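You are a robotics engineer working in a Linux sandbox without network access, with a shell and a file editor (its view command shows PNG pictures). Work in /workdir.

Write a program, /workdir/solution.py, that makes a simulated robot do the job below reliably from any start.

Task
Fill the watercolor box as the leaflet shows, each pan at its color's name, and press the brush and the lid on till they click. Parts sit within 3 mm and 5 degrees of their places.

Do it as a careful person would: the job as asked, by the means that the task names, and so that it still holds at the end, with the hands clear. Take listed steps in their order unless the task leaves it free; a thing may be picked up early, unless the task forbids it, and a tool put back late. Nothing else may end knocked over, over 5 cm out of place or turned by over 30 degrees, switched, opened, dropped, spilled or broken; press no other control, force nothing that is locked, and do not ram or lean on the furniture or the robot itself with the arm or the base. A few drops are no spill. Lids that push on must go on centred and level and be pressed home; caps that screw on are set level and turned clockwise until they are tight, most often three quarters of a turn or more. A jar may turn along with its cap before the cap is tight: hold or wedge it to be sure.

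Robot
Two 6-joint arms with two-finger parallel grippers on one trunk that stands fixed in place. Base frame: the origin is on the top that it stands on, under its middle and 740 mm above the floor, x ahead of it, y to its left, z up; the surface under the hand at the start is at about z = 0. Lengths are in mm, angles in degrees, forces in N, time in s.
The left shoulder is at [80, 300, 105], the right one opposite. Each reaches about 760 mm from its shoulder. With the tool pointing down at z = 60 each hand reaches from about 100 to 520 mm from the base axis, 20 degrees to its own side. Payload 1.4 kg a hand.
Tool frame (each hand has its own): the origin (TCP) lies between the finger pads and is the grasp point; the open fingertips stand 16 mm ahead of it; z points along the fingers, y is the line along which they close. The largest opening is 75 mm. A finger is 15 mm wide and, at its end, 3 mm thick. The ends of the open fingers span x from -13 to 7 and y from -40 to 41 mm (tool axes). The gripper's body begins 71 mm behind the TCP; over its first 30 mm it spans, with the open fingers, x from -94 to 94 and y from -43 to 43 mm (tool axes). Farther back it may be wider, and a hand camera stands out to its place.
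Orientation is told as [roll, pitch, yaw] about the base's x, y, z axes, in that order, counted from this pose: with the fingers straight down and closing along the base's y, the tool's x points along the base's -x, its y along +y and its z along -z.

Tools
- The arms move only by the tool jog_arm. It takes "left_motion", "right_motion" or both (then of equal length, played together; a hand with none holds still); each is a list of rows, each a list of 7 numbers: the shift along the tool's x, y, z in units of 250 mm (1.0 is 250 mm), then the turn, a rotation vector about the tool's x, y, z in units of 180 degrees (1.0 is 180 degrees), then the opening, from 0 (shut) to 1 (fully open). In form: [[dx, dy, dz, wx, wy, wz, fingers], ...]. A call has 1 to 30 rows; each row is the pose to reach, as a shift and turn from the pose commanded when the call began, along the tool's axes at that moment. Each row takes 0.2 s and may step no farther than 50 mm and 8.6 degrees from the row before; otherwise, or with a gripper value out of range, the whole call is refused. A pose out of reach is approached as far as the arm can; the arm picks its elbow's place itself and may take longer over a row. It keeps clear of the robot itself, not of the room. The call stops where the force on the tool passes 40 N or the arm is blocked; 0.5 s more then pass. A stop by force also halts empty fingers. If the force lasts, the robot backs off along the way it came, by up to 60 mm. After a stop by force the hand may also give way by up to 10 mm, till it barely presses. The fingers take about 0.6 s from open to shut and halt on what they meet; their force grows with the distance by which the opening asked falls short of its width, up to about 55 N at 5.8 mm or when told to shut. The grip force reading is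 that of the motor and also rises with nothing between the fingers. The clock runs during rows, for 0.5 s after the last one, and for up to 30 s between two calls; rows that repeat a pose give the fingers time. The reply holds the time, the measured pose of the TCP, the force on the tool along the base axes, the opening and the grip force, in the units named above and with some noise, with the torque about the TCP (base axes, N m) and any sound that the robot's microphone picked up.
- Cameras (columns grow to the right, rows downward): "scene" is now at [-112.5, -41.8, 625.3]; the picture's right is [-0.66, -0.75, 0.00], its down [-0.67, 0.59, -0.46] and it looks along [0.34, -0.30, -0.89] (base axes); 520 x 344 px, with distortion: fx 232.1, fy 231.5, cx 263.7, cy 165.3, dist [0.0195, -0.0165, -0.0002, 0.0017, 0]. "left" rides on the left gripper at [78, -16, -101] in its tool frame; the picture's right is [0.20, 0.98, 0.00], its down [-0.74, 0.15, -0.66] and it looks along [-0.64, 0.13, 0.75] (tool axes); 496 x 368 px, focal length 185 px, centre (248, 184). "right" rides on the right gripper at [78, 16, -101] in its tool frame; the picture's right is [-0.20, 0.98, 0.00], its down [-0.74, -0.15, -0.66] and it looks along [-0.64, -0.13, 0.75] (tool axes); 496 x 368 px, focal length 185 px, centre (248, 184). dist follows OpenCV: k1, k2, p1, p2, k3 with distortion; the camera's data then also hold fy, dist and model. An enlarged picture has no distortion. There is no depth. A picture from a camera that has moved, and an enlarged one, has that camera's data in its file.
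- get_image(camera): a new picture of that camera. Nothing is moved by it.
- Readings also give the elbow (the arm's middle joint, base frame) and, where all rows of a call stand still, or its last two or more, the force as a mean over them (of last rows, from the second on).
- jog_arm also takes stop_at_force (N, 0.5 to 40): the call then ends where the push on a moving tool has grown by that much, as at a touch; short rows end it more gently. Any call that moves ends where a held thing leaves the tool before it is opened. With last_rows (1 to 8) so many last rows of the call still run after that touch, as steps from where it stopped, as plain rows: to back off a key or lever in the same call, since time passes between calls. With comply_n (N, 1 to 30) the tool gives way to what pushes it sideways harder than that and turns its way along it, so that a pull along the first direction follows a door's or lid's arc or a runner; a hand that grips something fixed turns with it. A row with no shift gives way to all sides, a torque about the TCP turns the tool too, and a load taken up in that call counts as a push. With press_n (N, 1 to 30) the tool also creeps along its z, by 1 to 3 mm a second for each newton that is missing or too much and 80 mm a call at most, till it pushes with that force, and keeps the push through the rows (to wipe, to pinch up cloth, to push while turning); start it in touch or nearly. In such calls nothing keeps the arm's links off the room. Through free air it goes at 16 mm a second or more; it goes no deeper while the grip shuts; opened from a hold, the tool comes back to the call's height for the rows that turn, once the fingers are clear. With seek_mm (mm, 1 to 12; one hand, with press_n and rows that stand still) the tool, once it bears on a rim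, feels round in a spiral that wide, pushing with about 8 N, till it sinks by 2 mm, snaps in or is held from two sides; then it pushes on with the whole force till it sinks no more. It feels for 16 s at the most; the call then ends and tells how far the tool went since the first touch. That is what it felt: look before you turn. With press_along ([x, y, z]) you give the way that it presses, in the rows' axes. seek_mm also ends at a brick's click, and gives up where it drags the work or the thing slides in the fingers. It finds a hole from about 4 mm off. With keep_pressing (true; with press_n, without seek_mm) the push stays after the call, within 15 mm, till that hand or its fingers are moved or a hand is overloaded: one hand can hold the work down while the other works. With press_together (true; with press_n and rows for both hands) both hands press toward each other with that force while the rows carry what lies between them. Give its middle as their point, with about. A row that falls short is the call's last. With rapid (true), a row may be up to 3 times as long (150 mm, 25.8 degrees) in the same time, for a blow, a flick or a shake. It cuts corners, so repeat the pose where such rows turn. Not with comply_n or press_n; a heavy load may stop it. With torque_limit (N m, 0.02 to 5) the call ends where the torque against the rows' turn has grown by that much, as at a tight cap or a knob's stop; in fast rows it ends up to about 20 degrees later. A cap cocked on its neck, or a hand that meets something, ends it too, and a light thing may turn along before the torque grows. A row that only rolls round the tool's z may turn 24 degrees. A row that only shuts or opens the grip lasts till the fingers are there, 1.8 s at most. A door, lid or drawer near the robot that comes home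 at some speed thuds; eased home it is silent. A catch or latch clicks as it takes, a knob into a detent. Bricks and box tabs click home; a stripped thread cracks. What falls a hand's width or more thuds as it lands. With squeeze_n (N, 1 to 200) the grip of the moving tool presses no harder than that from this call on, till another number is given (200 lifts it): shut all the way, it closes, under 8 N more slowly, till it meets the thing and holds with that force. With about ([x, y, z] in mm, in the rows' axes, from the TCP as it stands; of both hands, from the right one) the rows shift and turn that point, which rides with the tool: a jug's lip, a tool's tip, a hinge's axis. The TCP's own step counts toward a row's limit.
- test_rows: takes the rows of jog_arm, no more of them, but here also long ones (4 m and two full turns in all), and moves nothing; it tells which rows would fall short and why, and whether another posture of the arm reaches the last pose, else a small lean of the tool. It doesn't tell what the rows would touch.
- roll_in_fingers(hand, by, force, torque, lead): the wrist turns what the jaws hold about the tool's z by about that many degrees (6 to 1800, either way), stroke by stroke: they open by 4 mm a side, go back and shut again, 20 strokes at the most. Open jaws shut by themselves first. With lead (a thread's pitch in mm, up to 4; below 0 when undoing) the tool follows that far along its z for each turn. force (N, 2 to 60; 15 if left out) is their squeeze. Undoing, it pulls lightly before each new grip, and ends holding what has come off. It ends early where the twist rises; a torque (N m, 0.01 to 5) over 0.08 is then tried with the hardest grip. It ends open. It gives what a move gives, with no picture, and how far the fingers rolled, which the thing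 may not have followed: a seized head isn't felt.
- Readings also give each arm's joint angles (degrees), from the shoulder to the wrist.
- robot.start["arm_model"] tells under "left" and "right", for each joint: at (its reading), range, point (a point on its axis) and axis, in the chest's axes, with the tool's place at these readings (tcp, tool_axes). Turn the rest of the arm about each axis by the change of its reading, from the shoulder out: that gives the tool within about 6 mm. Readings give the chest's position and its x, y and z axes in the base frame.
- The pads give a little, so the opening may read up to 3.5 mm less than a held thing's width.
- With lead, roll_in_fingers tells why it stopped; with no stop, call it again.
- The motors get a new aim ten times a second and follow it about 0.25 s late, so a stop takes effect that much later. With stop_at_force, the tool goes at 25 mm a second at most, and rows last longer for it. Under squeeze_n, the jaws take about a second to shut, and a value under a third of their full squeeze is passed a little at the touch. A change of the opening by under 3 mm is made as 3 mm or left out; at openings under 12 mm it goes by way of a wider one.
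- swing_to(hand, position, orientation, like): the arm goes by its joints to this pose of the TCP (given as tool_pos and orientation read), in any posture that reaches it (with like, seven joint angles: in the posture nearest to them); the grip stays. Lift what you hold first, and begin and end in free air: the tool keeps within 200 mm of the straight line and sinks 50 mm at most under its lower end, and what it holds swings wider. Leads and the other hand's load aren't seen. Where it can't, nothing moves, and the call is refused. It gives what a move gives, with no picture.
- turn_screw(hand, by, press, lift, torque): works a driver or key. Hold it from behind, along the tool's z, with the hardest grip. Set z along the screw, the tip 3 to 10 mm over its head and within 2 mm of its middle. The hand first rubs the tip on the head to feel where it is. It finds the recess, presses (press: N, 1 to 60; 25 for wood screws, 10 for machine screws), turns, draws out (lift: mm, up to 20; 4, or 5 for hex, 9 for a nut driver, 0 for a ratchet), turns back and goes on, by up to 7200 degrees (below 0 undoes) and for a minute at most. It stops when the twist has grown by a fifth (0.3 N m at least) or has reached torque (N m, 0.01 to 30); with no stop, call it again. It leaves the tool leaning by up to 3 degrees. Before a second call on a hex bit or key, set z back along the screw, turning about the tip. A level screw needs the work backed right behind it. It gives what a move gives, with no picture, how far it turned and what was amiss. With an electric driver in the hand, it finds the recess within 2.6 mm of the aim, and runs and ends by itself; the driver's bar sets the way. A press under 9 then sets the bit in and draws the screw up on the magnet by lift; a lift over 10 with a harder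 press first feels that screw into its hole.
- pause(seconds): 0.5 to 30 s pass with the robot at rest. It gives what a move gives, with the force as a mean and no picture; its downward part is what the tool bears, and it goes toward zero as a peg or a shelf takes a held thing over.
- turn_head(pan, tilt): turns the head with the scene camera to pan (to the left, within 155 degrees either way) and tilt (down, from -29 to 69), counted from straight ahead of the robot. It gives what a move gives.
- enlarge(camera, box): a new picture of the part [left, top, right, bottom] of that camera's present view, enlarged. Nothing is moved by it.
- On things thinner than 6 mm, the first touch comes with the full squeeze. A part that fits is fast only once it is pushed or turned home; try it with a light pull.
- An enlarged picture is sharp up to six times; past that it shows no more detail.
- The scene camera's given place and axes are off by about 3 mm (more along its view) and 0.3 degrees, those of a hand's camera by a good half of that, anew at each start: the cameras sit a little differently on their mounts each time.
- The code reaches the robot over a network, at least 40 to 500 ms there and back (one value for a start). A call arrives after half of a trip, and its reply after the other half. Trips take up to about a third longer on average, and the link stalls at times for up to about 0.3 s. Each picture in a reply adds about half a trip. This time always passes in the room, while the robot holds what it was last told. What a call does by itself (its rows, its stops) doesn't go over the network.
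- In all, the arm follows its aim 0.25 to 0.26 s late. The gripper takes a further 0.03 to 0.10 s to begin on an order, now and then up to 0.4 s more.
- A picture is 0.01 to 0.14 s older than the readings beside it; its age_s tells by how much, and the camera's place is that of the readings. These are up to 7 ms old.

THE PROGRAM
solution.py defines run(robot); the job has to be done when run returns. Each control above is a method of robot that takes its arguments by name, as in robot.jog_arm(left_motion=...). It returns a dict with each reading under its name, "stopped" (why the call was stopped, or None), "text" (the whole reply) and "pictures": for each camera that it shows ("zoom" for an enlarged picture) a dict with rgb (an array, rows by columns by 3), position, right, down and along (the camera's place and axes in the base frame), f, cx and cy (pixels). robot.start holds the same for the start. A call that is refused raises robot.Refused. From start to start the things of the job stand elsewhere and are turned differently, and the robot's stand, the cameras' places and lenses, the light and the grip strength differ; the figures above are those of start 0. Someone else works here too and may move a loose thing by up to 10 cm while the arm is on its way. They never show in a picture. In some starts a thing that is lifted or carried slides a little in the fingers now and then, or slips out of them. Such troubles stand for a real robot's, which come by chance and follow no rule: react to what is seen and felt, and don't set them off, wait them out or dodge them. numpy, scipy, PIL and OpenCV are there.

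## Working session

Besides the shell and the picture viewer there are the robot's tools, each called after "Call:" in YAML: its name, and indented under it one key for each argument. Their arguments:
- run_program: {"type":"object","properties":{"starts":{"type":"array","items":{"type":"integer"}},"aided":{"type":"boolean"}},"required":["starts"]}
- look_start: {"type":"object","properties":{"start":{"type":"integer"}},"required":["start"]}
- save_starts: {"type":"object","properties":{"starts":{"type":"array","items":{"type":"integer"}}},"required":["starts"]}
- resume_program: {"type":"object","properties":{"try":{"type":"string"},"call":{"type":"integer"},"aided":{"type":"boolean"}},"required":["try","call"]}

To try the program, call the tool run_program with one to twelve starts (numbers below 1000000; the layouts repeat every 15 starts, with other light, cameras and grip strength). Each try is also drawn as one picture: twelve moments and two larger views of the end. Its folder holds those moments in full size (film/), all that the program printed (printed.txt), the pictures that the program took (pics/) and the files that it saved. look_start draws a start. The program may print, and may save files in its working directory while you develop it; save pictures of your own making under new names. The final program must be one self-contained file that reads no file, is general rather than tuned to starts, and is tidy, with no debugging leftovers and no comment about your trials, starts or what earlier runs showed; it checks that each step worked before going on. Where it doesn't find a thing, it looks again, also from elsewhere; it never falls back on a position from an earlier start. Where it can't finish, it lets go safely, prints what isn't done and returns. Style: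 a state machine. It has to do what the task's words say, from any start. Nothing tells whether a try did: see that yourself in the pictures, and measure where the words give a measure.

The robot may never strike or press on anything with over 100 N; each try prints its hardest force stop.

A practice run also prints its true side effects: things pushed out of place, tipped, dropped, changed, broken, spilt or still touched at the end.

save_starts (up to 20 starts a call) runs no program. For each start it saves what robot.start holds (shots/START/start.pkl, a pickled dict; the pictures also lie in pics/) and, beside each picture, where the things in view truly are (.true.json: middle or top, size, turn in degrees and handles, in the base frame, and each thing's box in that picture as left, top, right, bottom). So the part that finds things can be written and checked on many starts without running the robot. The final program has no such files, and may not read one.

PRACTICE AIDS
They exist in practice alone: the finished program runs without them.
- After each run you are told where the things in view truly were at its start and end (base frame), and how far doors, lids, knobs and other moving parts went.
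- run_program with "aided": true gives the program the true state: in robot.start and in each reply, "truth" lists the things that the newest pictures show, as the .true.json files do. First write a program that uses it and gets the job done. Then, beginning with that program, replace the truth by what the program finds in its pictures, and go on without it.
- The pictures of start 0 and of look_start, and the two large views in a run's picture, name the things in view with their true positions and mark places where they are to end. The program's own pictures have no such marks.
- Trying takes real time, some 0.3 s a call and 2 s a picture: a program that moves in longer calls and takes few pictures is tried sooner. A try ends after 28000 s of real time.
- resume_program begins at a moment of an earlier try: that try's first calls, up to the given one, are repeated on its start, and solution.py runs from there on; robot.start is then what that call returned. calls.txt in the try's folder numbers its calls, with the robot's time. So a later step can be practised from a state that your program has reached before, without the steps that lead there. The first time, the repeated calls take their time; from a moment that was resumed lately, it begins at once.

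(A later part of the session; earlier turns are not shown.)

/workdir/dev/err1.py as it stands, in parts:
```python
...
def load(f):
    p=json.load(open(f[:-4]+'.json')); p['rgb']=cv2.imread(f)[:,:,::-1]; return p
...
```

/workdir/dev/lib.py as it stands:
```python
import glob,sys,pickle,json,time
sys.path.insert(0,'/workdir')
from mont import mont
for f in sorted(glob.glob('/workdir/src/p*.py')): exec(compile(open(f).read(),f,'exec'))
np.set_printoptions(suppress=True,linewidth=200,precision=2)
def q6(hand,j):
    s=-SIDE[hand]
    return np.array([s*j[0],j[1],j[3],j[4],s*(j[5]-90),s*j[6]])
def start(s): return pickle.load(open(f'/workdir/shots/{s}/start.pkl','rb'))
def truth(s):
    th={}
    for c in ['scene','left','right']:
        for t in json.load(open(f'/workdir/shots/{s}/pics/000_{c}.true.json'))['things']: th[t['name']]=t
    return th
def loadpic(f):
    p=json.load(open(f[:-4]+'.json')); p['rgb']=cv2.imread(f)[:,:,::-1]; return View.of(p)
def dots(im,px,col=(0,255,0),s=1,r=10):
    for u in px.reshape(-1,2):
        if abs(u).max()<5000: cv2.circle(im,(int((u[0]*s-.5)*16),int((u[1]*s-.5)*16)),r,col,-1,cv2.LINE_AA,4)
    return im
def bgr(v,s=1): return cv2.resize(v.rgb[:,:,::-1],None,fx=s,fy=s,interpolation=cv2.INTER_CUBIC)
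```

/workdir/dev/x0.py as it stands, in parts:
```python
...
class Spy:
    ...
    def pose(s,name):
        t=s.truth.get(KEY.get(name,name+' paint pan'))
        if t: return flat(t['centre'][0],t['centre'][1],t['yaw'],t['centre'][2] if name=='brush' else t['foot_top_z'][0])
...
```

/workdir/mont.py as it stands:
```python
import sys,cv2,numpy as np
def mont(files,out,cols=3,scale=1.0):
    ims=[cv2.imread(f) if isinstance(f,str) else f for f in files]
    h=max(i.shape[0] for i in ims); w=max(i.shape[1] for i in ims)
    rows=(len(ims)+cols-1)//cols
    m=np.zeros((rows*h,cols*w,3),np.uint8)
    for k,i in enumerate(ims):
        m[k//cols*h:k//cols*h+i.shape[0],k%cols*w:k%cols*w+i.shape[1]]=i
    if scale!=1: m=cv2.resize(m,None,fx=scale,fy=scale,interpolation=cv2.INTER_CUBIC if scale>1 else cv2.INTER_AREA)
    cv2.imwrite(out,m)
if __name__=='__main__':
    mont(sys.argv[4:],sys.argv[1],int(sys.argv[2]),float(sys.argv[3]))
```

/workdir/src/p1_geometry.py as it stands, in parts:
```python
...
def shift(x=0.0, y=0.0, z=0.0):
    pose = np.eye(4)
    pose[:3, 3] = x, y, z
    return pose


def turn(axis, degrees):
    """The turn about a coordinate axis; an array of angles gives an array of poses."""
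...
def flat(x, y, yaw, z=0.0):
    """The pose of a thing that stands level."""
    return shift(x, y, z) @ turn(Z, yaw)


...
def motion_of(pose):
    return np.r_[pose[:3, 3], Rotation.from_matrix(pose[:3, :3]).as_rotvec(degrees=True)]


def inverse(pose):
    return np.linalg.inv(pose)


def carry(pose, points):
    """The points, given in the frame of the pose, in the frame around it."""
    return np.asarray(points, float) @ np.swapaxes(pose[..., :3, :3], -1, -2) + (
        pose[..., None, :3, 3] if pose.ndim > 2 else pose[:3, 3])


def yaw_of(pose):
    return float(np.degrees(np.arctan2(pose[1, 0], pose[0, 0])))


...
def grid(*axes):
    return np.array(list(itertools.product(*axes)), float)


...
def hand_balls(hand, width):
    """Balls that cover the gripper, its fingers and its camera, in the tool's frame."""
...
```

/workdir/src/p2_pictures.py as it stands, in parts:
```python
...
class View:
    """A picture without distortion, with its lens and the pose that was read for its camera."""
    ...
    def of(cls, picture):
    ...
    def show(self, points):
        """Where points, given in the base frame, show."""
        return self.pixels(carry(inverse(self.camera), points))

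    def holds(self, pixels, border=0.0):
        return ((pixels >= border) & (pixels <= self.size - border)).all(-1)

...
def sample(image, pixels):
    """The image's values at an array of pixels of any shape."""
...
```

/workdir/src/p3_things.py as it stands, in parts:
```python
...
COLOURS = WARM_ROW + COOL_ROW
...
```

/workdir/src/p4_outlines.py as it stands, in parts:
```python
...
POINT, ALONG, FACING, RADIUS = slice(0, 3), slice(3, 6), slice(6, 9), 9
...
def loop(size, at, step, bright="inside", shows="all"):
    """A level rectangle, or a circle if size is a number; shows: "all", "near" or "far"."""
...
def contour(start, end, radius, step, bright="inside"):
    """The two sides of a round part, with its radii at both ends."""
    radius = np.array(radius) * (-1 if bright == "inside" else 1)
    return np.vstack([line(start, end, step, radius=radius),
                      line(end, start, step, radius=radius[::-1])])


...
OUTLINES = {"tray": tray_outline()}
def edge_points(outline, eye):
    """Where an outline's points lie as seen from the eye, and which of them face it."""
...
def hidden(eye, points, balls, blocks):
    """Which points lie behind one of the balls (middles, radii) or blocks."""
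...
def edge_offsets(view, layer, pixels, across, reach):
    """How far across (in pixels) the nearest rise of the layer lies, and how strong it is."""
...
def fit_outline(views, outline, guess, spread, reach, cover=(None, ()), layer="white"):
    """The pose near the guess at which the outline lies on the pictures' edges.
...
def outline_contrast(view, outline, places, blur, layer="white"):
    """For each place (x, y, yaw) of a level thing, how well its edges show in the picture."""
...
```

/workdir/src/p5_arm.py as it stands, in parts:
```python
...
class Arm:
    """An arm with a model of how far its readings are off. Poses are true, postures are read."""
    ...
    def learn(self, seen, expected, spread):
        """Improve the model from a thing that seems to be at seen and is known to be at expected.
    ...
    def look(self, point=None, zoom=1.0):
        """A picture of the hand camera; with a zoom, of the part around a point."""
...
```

View /workdir/pics/a.png

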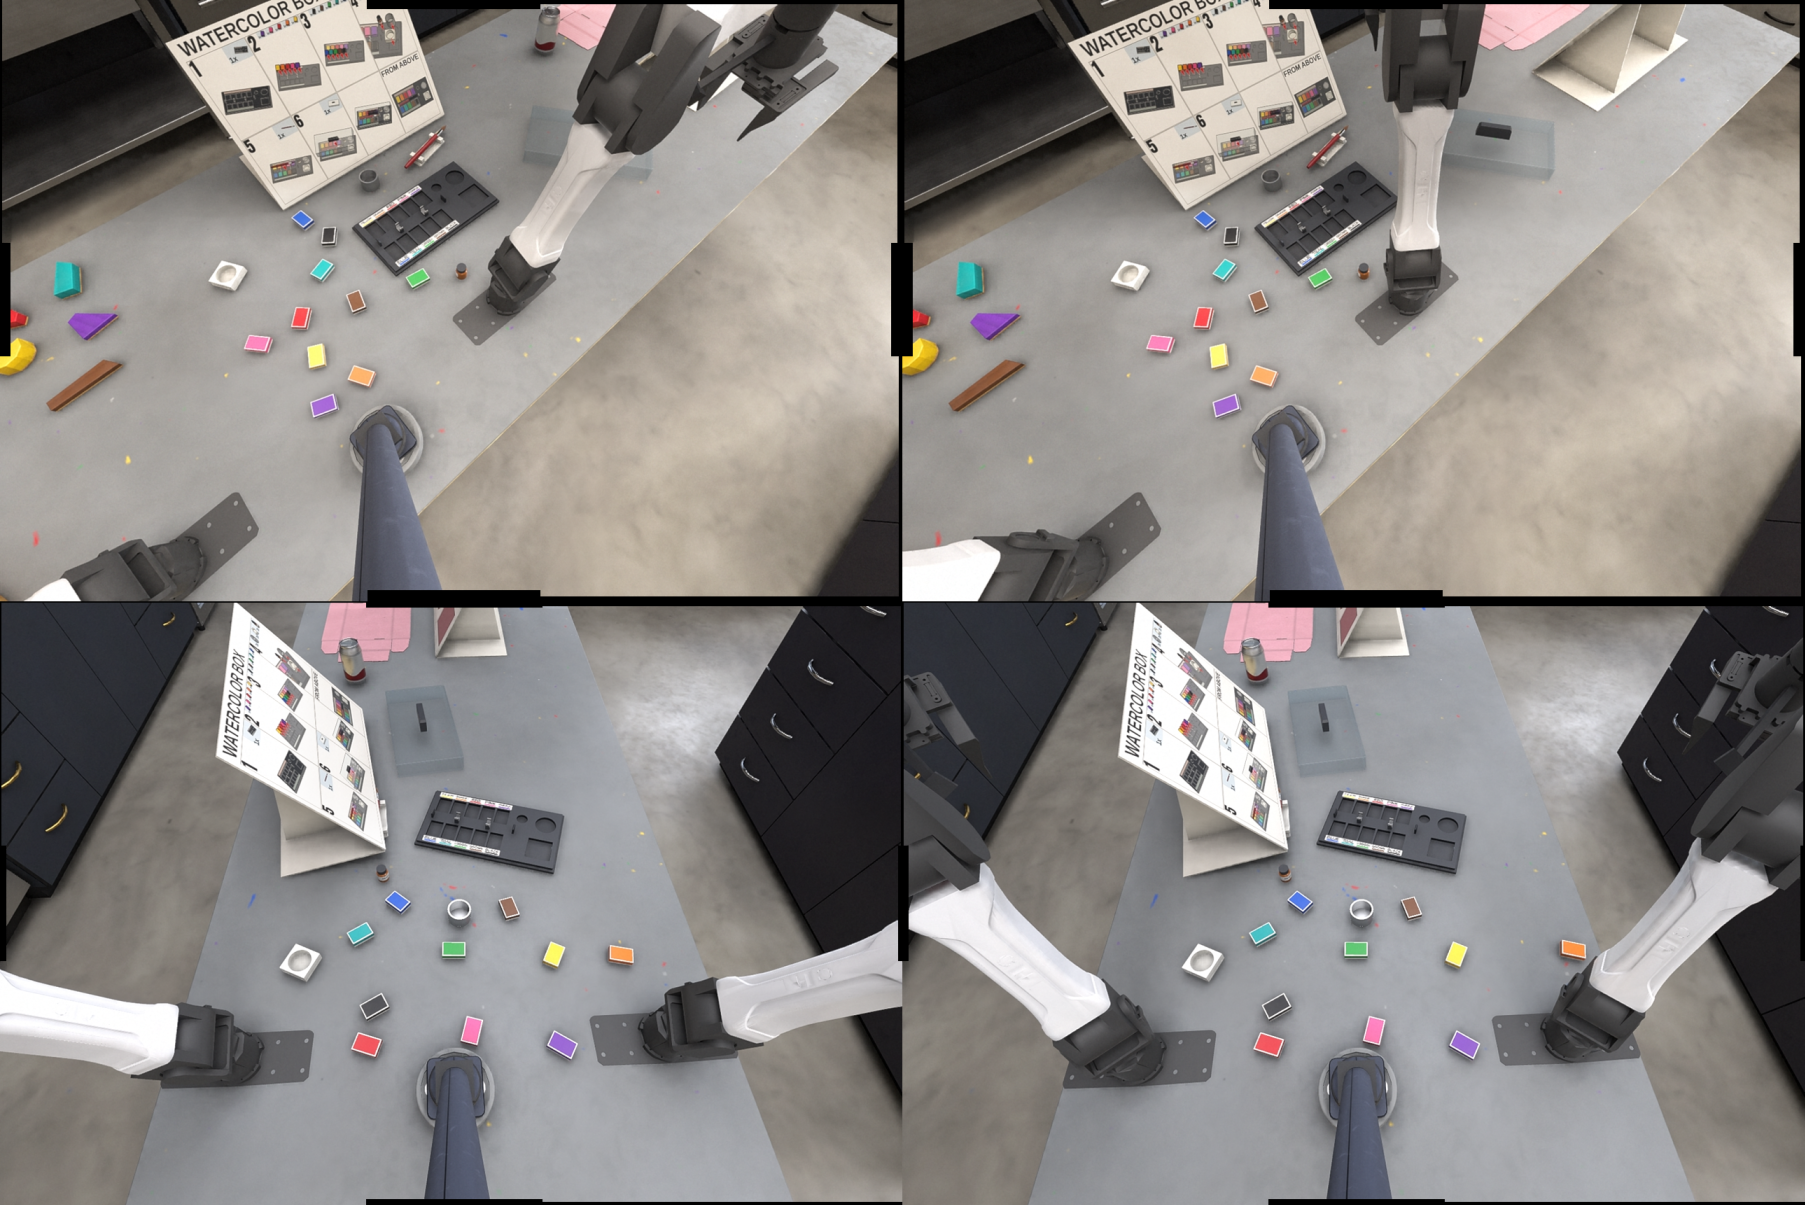

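```bash
cd /workdir; ls runs/007_start0/film; cat runs/00[2-6]*/printed.txt | grep -i sample; python3 - <<'EOF'
import cv2,glob
from mont import mont
fs=sorted(glob.glob('runs/007_start0/film/*'))
ims=[cv2.imread(f) for f in fs]; print([i.shape for i in ims][:3])
mont([i[0:110,270:520] for i in ims[:12]],'pics/a.png',4,1.5)
EOF
grep -c . runs/007_start0/calls.txt; cat runs/007_start0/pics/000_left.true.json 2>/dev/null | head -c 600; ls runs/007_start0/pics | head -8
```

```text
00_0s.png
01_13s.png
02_24s.png
03_36s.png
04_46s.png
05_62s.png
06_70s.png
07_81s.png
08_94s.png
09_105s.png
10_120s.png
11_135s.png
[(400, 640, 3), (400, 640, 3), (400, 640, 3)]
76
000_left.json
000_left.png
000_right.json
000_right.png
000_scene.json
000_scene.png
005_zoom.json
005_zoom.png
```

View /workdir/pics/a.png

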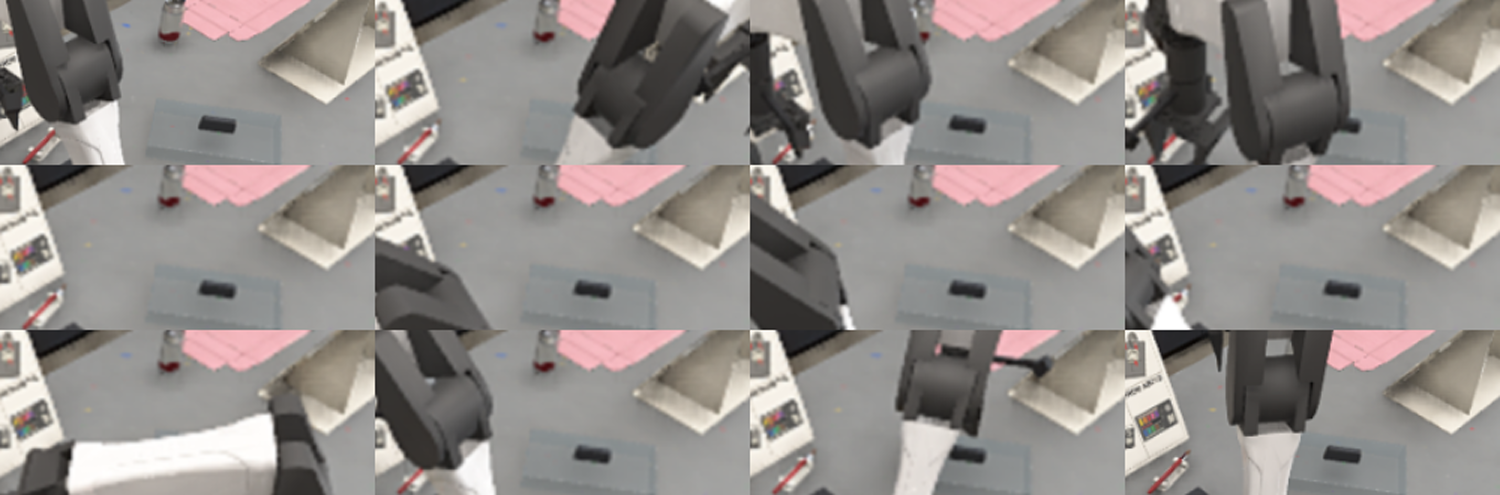

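```bash
cd /workdir; python3 - <<'EOF'
import cv2,glob
from mont import mont
fs=sorted(glob.glob('runs/007_start0/film/*'))
ims=[cv2.imread(f) for f in fs]
a=[cv2.resize(ims[i][120:368,0:250],None,fx=1.48,fy=1.48) for i in (0,1,11)]
mont(a+[cv2.imread('runs/007_start0/pics/000_left.png')],'pics/a.png',4,1)
EOF
```

```text
(no output)
```

View /workdir/pics/a.png

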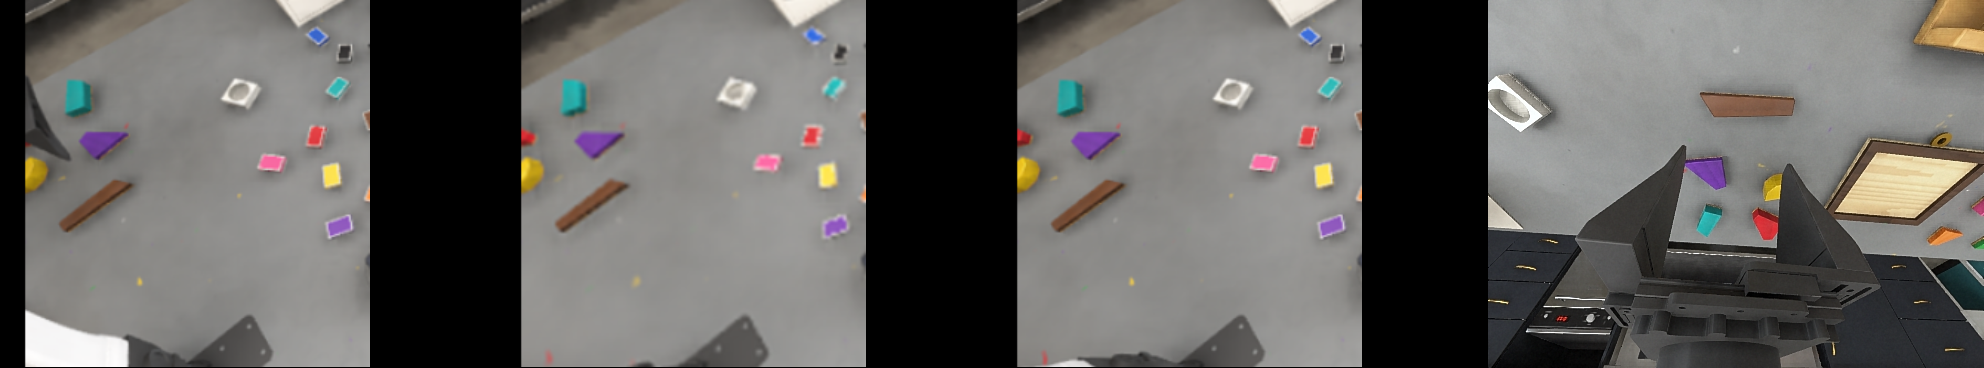

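```bash
cd /workdir/dev; cat > t.py <<'EOF'
from lib import *
ims=[]
for s in (0,10):
    D=pickle.load(open(f'../runs/007_start{s}/data.pkl','rb'))
    for d in D:
        if d[0] in (('yellow','black','vial','dish','cup','brush') if s==0 else ('pink','cup','vial')): ims.append(d[1][1][0][:,:,::-1])
mont(ims,'../pics/a.png',3,1.2)
ims=[]
for s in (0,10):
    D=pickle.load(open(f'../runs/007_start{s}/data.pkl','rb'))
    for d in D:
        if d[0]=='lid': ims+=[v[0][:,:,::-1] for v in d[1]]
        if d[0]=='brush': ims+=[d[1][0][0][:,:,::-1]]
ims.append(cv2.resize(D[0][1][0][220:404,420:668,::-1],None,fx=2,fy=2,interpolation=cv2.INTER_CUBIC))
mont(ims,'../pics/b.png',3,1.2)
EOF
python3 t.py
```

```text
(no output)
```

View /workdir/pics/a.png

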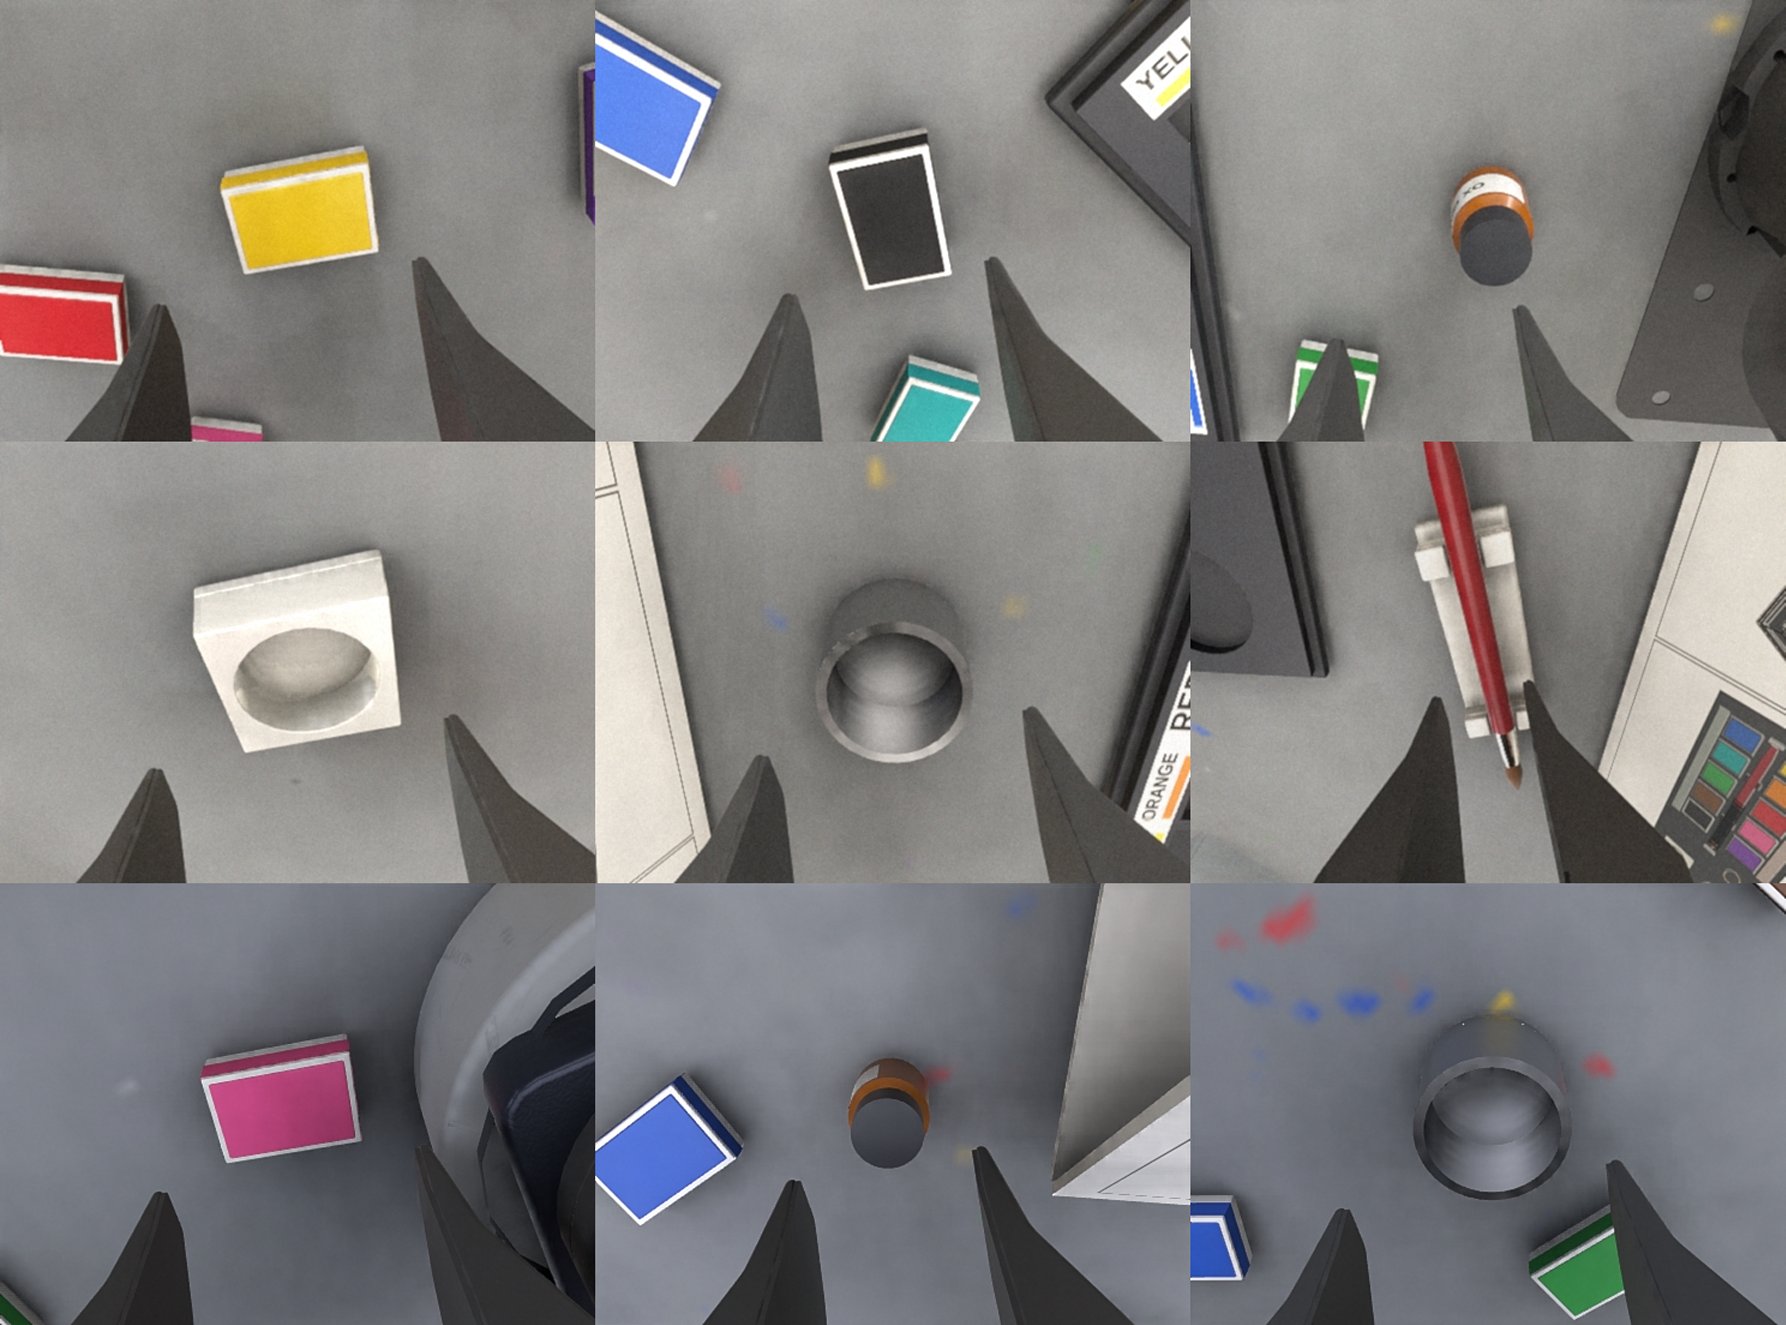

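View /workdir/pics/b.png

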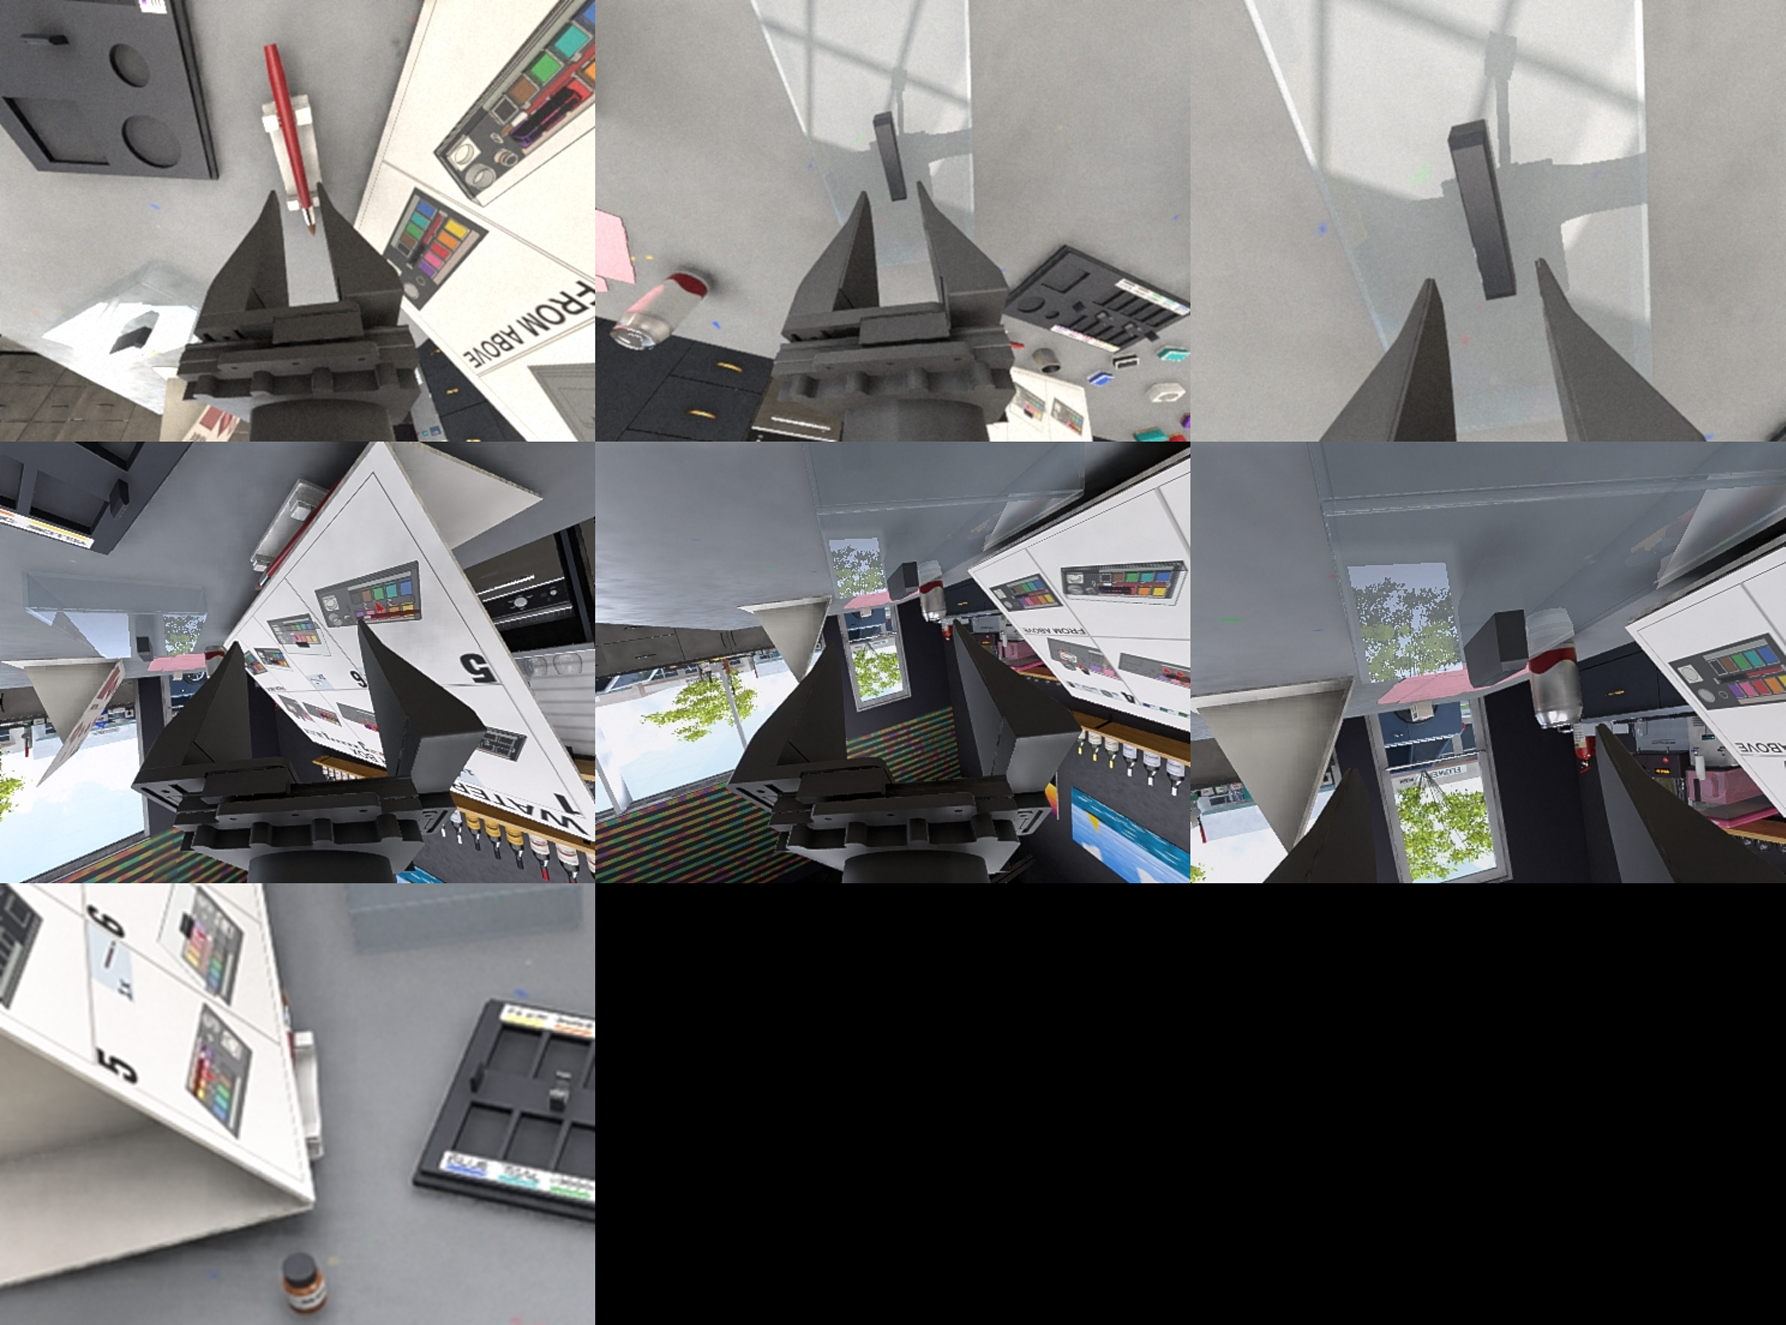

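```bash
cd /workdir/dev; cat >> lib.py <<'EOF'
def data(run): return pickle.load(open(f'/workdir/runs/{run}/data.pkl','rb'))
def texture(v,pose,xr,yr,s=8,g=2):
    xs=np.arange(xr[0],xr[1],1/s); ys=np.arange(yr[1],yr[0],-1/s)
    P=np.stack(list(np.meshgrid(xs,ys))+[np.zeros((len(ys),len(xs)))],-1)
    im=np.ascontiguousarray(sample(v.rgb,v.show(carry(pose,P.reshape(-1,3))).reshape(P.shape[:2]+(2,)))[:,:,::-1])
    for x in range(int(np.ceil(xr[0]/g))*g,int(xr[1]),g):
        for y in range(int(np.ceil(yr[0]/g))*g,int(yr[1]),g):
            im[int(round((yr[1]-y)*s))%len(ys),int(round((x-xr[0])*s))%len(xs)]=(0,255,0) if x%(5*g) and y%(5*g) else (255,0,255)
    return im
def overlay(v,outline,pose,s=1):
    p,sh=edge_points(outline,carry(inverse(pose),v.camera[:3,3]))
    return dots(bgr(v,s),v.show(carry(pose,p[sh])),s=s,r=12)
def cover_of(hand,tool,width,blocks=()):
    b=hand_balls(hand,round(width)); return (carry(tool,b[:,:3]),b[:,3]+0.7),blocks
def residuals(v,outline,pose,cover,layer='white',reach=0.8):
    eye=v.camera[:3,3]; p,sh=edge_points(outline,carry(inverse(pose),eye)); P=carry(pose,p)
    px=v.show(P); use=sh&~hidden(eye,P,*cover)&v.holds(px,3)
    al=v.show(carry(pose,p+outline[:,ALONG]*.1))-px; ac=np.c_[al[:,1],-al[:,0]]/np.hypot(*al.T)[:,None]
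    sc=v.focal/carry(inverse(v.camera),P)[:,2]
    o,s=edge_offsets(v,layer,px,ac,max(1.5,reach*np.median(sc))); return o/sc,s,use
EOF
cat > t.py <<'EOF'
from lib import *
def pan(i=1.5,zt=12.5,zb=5,zi=14):
    return [loop((24,36),(0,0,14),1.5,shows='far'),loop((24-2*i,36-2*i),(0,0,zi),1.5,'outside'),loop((24,36),(0,0,zt),1.5,'inside','near'),loop((24,36),(0,0,zb),1.5,'outside','near'),loop((24,36),(0,0,0),1.5,'inside','near')]
ims=[]
for s in (0,10):
  for d in data(f'007_start{s}'):
    if d[0] in COLOURS and not(s==10 and d[0]=='orange'):
        v=View(*d[1][1]); E=pan(); O=np.vstack(E); cov=cover_of(d[2],d[4],d[5])
        pl=grid(np.arange(-6,6.1,1),np.arange(-6,6.1,1),(-2,0,2))+(*d[6][:2,3],yaw_of(d[6])); g=flat(*pl[outline_contrast(v,O[::2],pl,2).argmax()])
        f=fit_outline([v],O,g,(5,5,3,.3,.3,3),1,cov)
        R=[residuals(v,e,f.pose,cov,reach=1) for e in E]
        print(s,d[0][:4],'%.2f'%f.share,motion_of(inverse(d[6])@f.pose),[round(float(np.median(o[u&(st>.1)])),2) for o,st,u in R])
        if d[0] in('black','blue'):
            e=carry(inverse(f.pose),v.camera[:3,3]); a=90*round(np.degrees(np.arctan2(e[1],e[0]))/90)
            ims+=[texture(v,f.pose@shift(z=14),(-20,20),(-20,20),10,1),texture(v,f.pose@turn(Z,a+90)@shift(y=-(12 if a%180==0 else 18))@turn(X,90),(-20,20),(-10,30),10,1)]
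mont(ims,'../pics/a.png',4)
EOF
python3 t.py
```

```text
0 oran 0.90 [ 0.06  0.07 -4.45 -0.   -0.02 -0.38] [-0.06, 0.0, -0.09, -0.25, 0.56]
0 pink 0.82 [ 0.44 -0.43 -4.05  0.01 -0.05 -0.65] [0.08, 0.03, -0.02, -0.34, 0.69]
0 yell 0.86 [-1.39 -0.68 -6.78 -0.04  0.37 -0.3 ] [0.01, 0.05, -0.38, -0.05, 0.24]
0 red 0.90 [-0.25  0.07 -5.04  0.14  0.   -0.08] [0.0, 0.01, -0.17, -0.23, 0.51]
0 purp 0.87 [ 1.09  1.2  -4.46  0.04 -0.03 -0.1 ] [0.05, 0.0, -0.02, -0.31, 0.69]
0 teal 0.90 [ 0.64 -0.09 -4.7  -0.1   0.01 -0.22] [-0.0, 0.01, -0.14, -0.25, 0.54]
0 brow 0.90 [-0.24  1.79 -4.65  0.07  0.04 -0.33] [-0.0, 0.01, -0.01, -0.25, 0.65]
0 blue 0.87 [-1.82 -0.09 -4.33  0.02  0.05 -0.11] [0.02, -0.01, -0.17, -0.3, 0.58]
0 gree 0.90 [ 0.66 -0.61 -4.14 -0.05  0.02  0.45] [0.0, 0.01, -0.13, -0.25, 0.5]
0 blac 0.90 [ 0.37 -0.37 -4.39 -0.15 -0.01  0.31] [0.01, -0.0, -0.13, -0.21, 0.54]
10 pink 0.87 [ 0.66  3.21 -1.49  0.04  0.18 -0.48] [0.19, 0.09, 0.01, -0.18, 0.63]
10 yell 0.90 [ 1.93  1.78 -3.93 -0.07  0.   -0.66] [0.04, 0.03, -0.08, -0.28, 0.66]
10 red 0.86 [-2.47  0.98  1.41 -0.01 -0.16 -0.4 ] [0.1, 0.07, 0.0, -0.3, 0.77]
10 purp 0.90 [ 4.2   0.93 -3.34  0.04 -0.04 -0.49] [0.02, 0.05, 0.01, -0.17, 0.63]
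10 teal 0.74 [ 1.02 -1.39  1.18  0.03  0.06 -0.43] [0.14, 0.05, 0.02, -0.53, 1.1]
10 brow 0.87 [ 1.08  0.26 -2.78  0.01  0.09 -0.45] [0.14, 0.04, -0.0, -0.3, 0.74]
10 blue 0.87 [ 1.04 -1.48 -0.69 -0.05 -0.06  0.26] [0.13, 0.06, 0.03, -0.29, 0.75]
10 gree 0.90 [ 0.93 -0.78 -1.08  0.1  -0.03 -0.01] [0.03, 0.06, -0.01, -0.19, 0.64]
10 blac 0.87 [-0.38  2.1   0.19  0.01  0.14  0.2 ] [0.15, 0.05, -0.02, -0.21, 0.66]
```

View /workdir/pics/a.png

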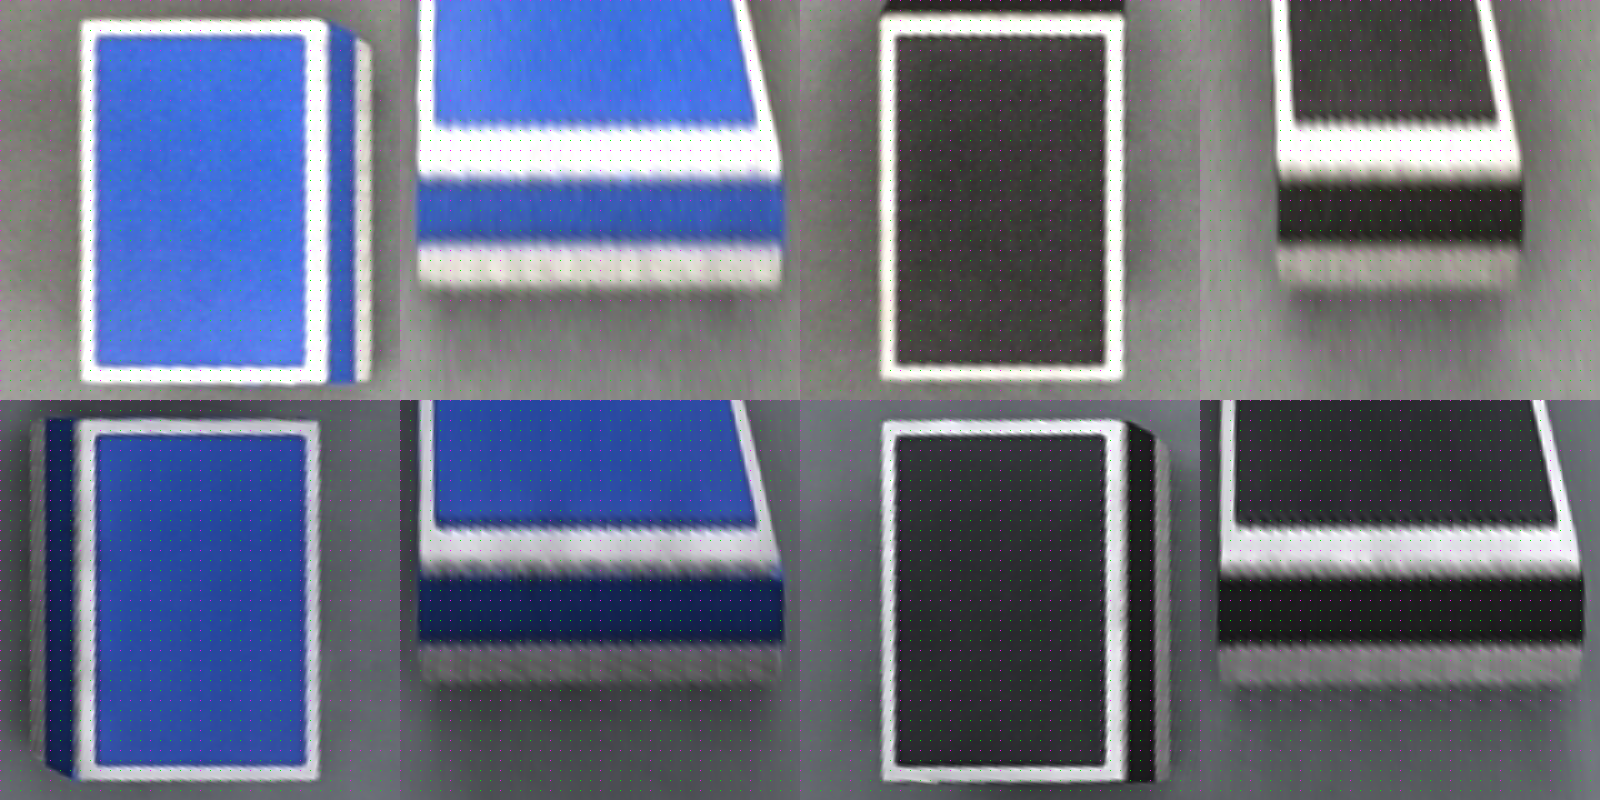

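```bash
cd /workdir/dev; cat > t.py <<'EOF'
from lib import *
L=pickle.load(open('../runs/004_start0/log.pkl','rb'))
class Fake: start=L[0][2]
arm=Arm(Fake,'right'); T=flat(293,-309,-90); V=[]
for i,(n,k,r,t) in enumerate(L):
    if n=='get_image':
        class R: 
            start=Fake.start
            def get_image(camera): return r
        arm.robot=R; v=arm.look(); cov=cover_of('right',arm.pose,75)
        zs=[View.of(L[i+j][2]['pictures']['zoom']) for j in range(1,5)]
        for z in zs: z.camera=v.camera
        f=fit_outline([v],OUTLINES['tray'],T,(20,20,10,3,3,5),8,cov); f=fit_outline(zs,OUTLINES['tray'],f.pose,(20,20,10,3,3,5),1,cov)
        C=T@inverse(f.pose); cov=cover_of('right',C@arm.pose,75)
        for z in zs: z.camera=C@z.camera; V.append((z,cov))
        arm.learn(f.pose,T,(1,1,.6,.2,.2,.25))
pickle.dump([((v.rgb,(v.focal,*v.middle),v.camera),c) for v,c in V],open('V0.pkl','wb'))
def pan(p):
    w,l,i,zo,zi,b,zt,zb,z0=p
    return np.vstack([loop((w,l),(0,0,zo),2,shows='far'),loop((w-2*i,l-2*i),(0,0,zi),2,'outside'),loop((w,l),(0,0,zt),2,'inside','near'),loop((w+b,l+b),(0,0,zb),2,'outside','near'),loop((w,l),(0,0,z0),2,'inside','near')])
th=truth(0); names=['blue','black','teal','green','brown']
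x=np.r_[23.6,35.6,1.5,14,14,0.0,12.5,5.5,0.5,np.ravel([(*th[n+' paint pan']['centre'][:2],th[n+' paint pan']['yaw']) for n in names])]
for it,reach in enumerate((1.5,1,.7,.5,.5)):
    M=[]
    for k,n in enumerate(names):
        pose=flat(*x[9+3*k:12+3*k]); O=pan(x[:9])
        for v,cov in V:
            if np.linalg.norm(v.camera[:3,3]-pose[:3,3])>330 or not v.holds(v.show(pose[:3,3]),5): continue
            o,s,u=residuals(v,O,pose,cov,reach=reach); u&=s>0.2
            P=carry(pose,O[:,POINT]); px=v.show(P); al=v.show(carry(pose,O[:,POINT]+O[:,ALONG]*.1))-px; ac=np.c_[al[:,1],-al[:,0]]/np.hypot(*al.T)[:,None]
            sc=v.focal/carry(inverse(v.camera),P)[:,2]
            M.append((k,v,u,(px+ac*(o*sc)[:,None])[u],ac[u]))
    def f(y):
        O=pan(y[:9]); return np.concatenate([((v.show(carry(flat(*y[9+3*k:12+3*k]),O[u,POINT]))-m)*ac).sum(1) for k,v,u,m,ac in M]+[(y-x)*0.01])
    r=least_squares(f,x,loss='soft_l1',f_scale=.3); x=r.x
    print(len(M),len(r.fun),np.median(abs(r.fun)),x[:9])
print(x[9:].reshape(-1,3)-[(*th[n+' paint pan']['centre'][:2],th[n+' paint pan']['yaw']) for n in names])
EOF
python3 t.py
```

```text
Traceback (most recent call last):
  File "/workdir/dev/t.py", line 35, in <module>
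    r=least_squares(f,x,loss='soft_l1',f_scale=.3); x=r.x
  File "/workdir/dev/t.py", line 34, in f
    O=pan(y[:9]); return np.concatenate([((v.show(carry(flat(*y[9+3*k:12+3*k]),O[u,POINT]))-m)*ac).sum(1) for k,v,u,m,ac in M]+[(y-x)*0.01])
                                                                               ~^^^^^^^^^
IndexError: boolean index did not match indexed array along axis 0; size of axis is 250 but size of corresponding boolean axis is 292
```

```bash
cd /workdir/dev; cat >> lib.py <<'EOF'
def sloop(size,nominal,z,step,bright='inside',shows='all',at=(0,0)):
    o=loop(nominal,(0,0,z),step,bright,shows); o[:,:2]=o[:,:2]*np.array(size)/nominal+at; return o
def tune(make,x0,things,views,layer='white',reaches=(1.5,1,.7,.5,.5),far=330,wts=0.01,fixz=True):
    """things: list of (x,y,yaw,z,[views])"""
    n=len(x0); x=np.r_[x0,np.ravel([t[:3] for t in things])]; xi=x.copy()
    for reach in reaches:
        M=[]
        for k,t in enumerate(things):
            pose=flat(*x[n+3*k:n+3+3*k],t[3]); O=make(x[:n])
            for v,cov in (t[4] if len(t)>4 else views):
                if np.linalg.norm(v.camera[:3,3]-pose[:3,3])>far or not v.holds(v.show(pose[:3,3]),5): continue
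                o,s,u=residuals(v,O,pose,cov,layer,reach); u&=s>0.15
                p,_=edge_points(O,carry(inverse(pose),v.camera[:3,3]))
                P=carry(pose,p); px=v.show(P); al=v.show(carry(pose,p+O[:,ALONG]*.1))-px; ac=np.c_[al[:,1],-al[:,0]]/np.hypot(*al.T)[:,None]
                sc=v.focal/carry(inverse(v.camera),P)[:,2]
                M.append((k,v,u,(px+ac*(o*sc)[:,None])[u],ac[u]))
        def f(y):
            O=make(y[:n]); out=[]
            for k,v,u,m,ac in M:
                pose=flat(*y[n+3*k:n+3+3*k],things[k][3]); p,_=edge_points(O[u],carry(inverse(pose),v.camera[:3,3]))
                out.append(((v.show(carry(pose,p))-m)*ac).sum(1))
            return np.concatenate(out+[(y-xi)*wts])
        r=least_squares(f,x,loss='soft_l1',f_scale=.3,max_nfev=12); x=r.x
    print(len(M),len(r.fun),np.median(abs(r.fun)).round(2),x[:n]); print((x-xi)[n:].reshape(-1,3).round(1).tolist())
    return x
EOF
cat > t.py <<'EOF'
from lib import *
V=[(View(*v),c) for v,c in pickle.load(open('V0.pkl','rb'))]
N=(24,36)
def pan(p):
    w,l,i,zo,zi,b,zt,zb,z0=p
    return np.vstack([sloop((w,l),N,zo,2,shows='far'),sloop((w-2*i,l-2*i),N,zi,2,'outside'),sloop((w,l),N,zt,2,'inside','near'),sloop((w+b,l+b),N,zb,2,'outside','near'),sloop((w,l),N,z0,2,'inside','near')])
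th=truth(0); names=['blue','black','teal','green','brown']
tune(pan,[23.6,35.6,1.5,14,14,0.0,12.5,5.5,0.5],[(*th[n+' paint pan']['centre'][:2],th[n+' paint pan']['yaw'],0) for n in names],V)
def vial(p):
    d,dc,zc,zs,z0=p
    return np.vstack([sloop(dc,16,zc,2,'outside','far'),contour((0,0,2),(0,0,20),(d/2,d/2),2,'outside')])
t=th['amber vial']; x=tune(vial,[20,16,30,22,0],[(*t['centre'][:2],0,0)],V,far=300)
ims=[]
for n,z in (('amber vial',15),('steel water cup',14)):
  for v,c in V:
    t=th[n]; P=flat(*t['centre'][:2],0)
    if n[0]=='a': P=flat(*x[-3:])
    if np.linalg.norm(v.camera[:3,3]-P[:3,3])<270 and v.holds(v.show(P[:3,3]),30):
        e=v.camera[:3,3]-P[:3,3]; a=np.degrees(np.arctan2(e[1],e[0]))
        ims.append(texture(v,P@turn(Z,a+90)@turn(X,90),(-25,25),(-25,55),5,2))
mont(ims[:12],'../pics/a.png',6)
EOF
python3 t.py
```

```text
14 1310 0.34 [23.79 35.99  1.56 11.79 11.66  0.24 10.02  3.93 -0.57]
[[0.9, -0.4, -0.1], [1.2, -0.1, -0.1], [0.8, -0.1, -0.3], [0.6, 0.1, -0.0], [0.6, 1.2, -0.3]]
3 55 0.46 [18.72 16.08 27.98 22.   -0.  ]
[[-0.1, 0.1, 0.1]]
```

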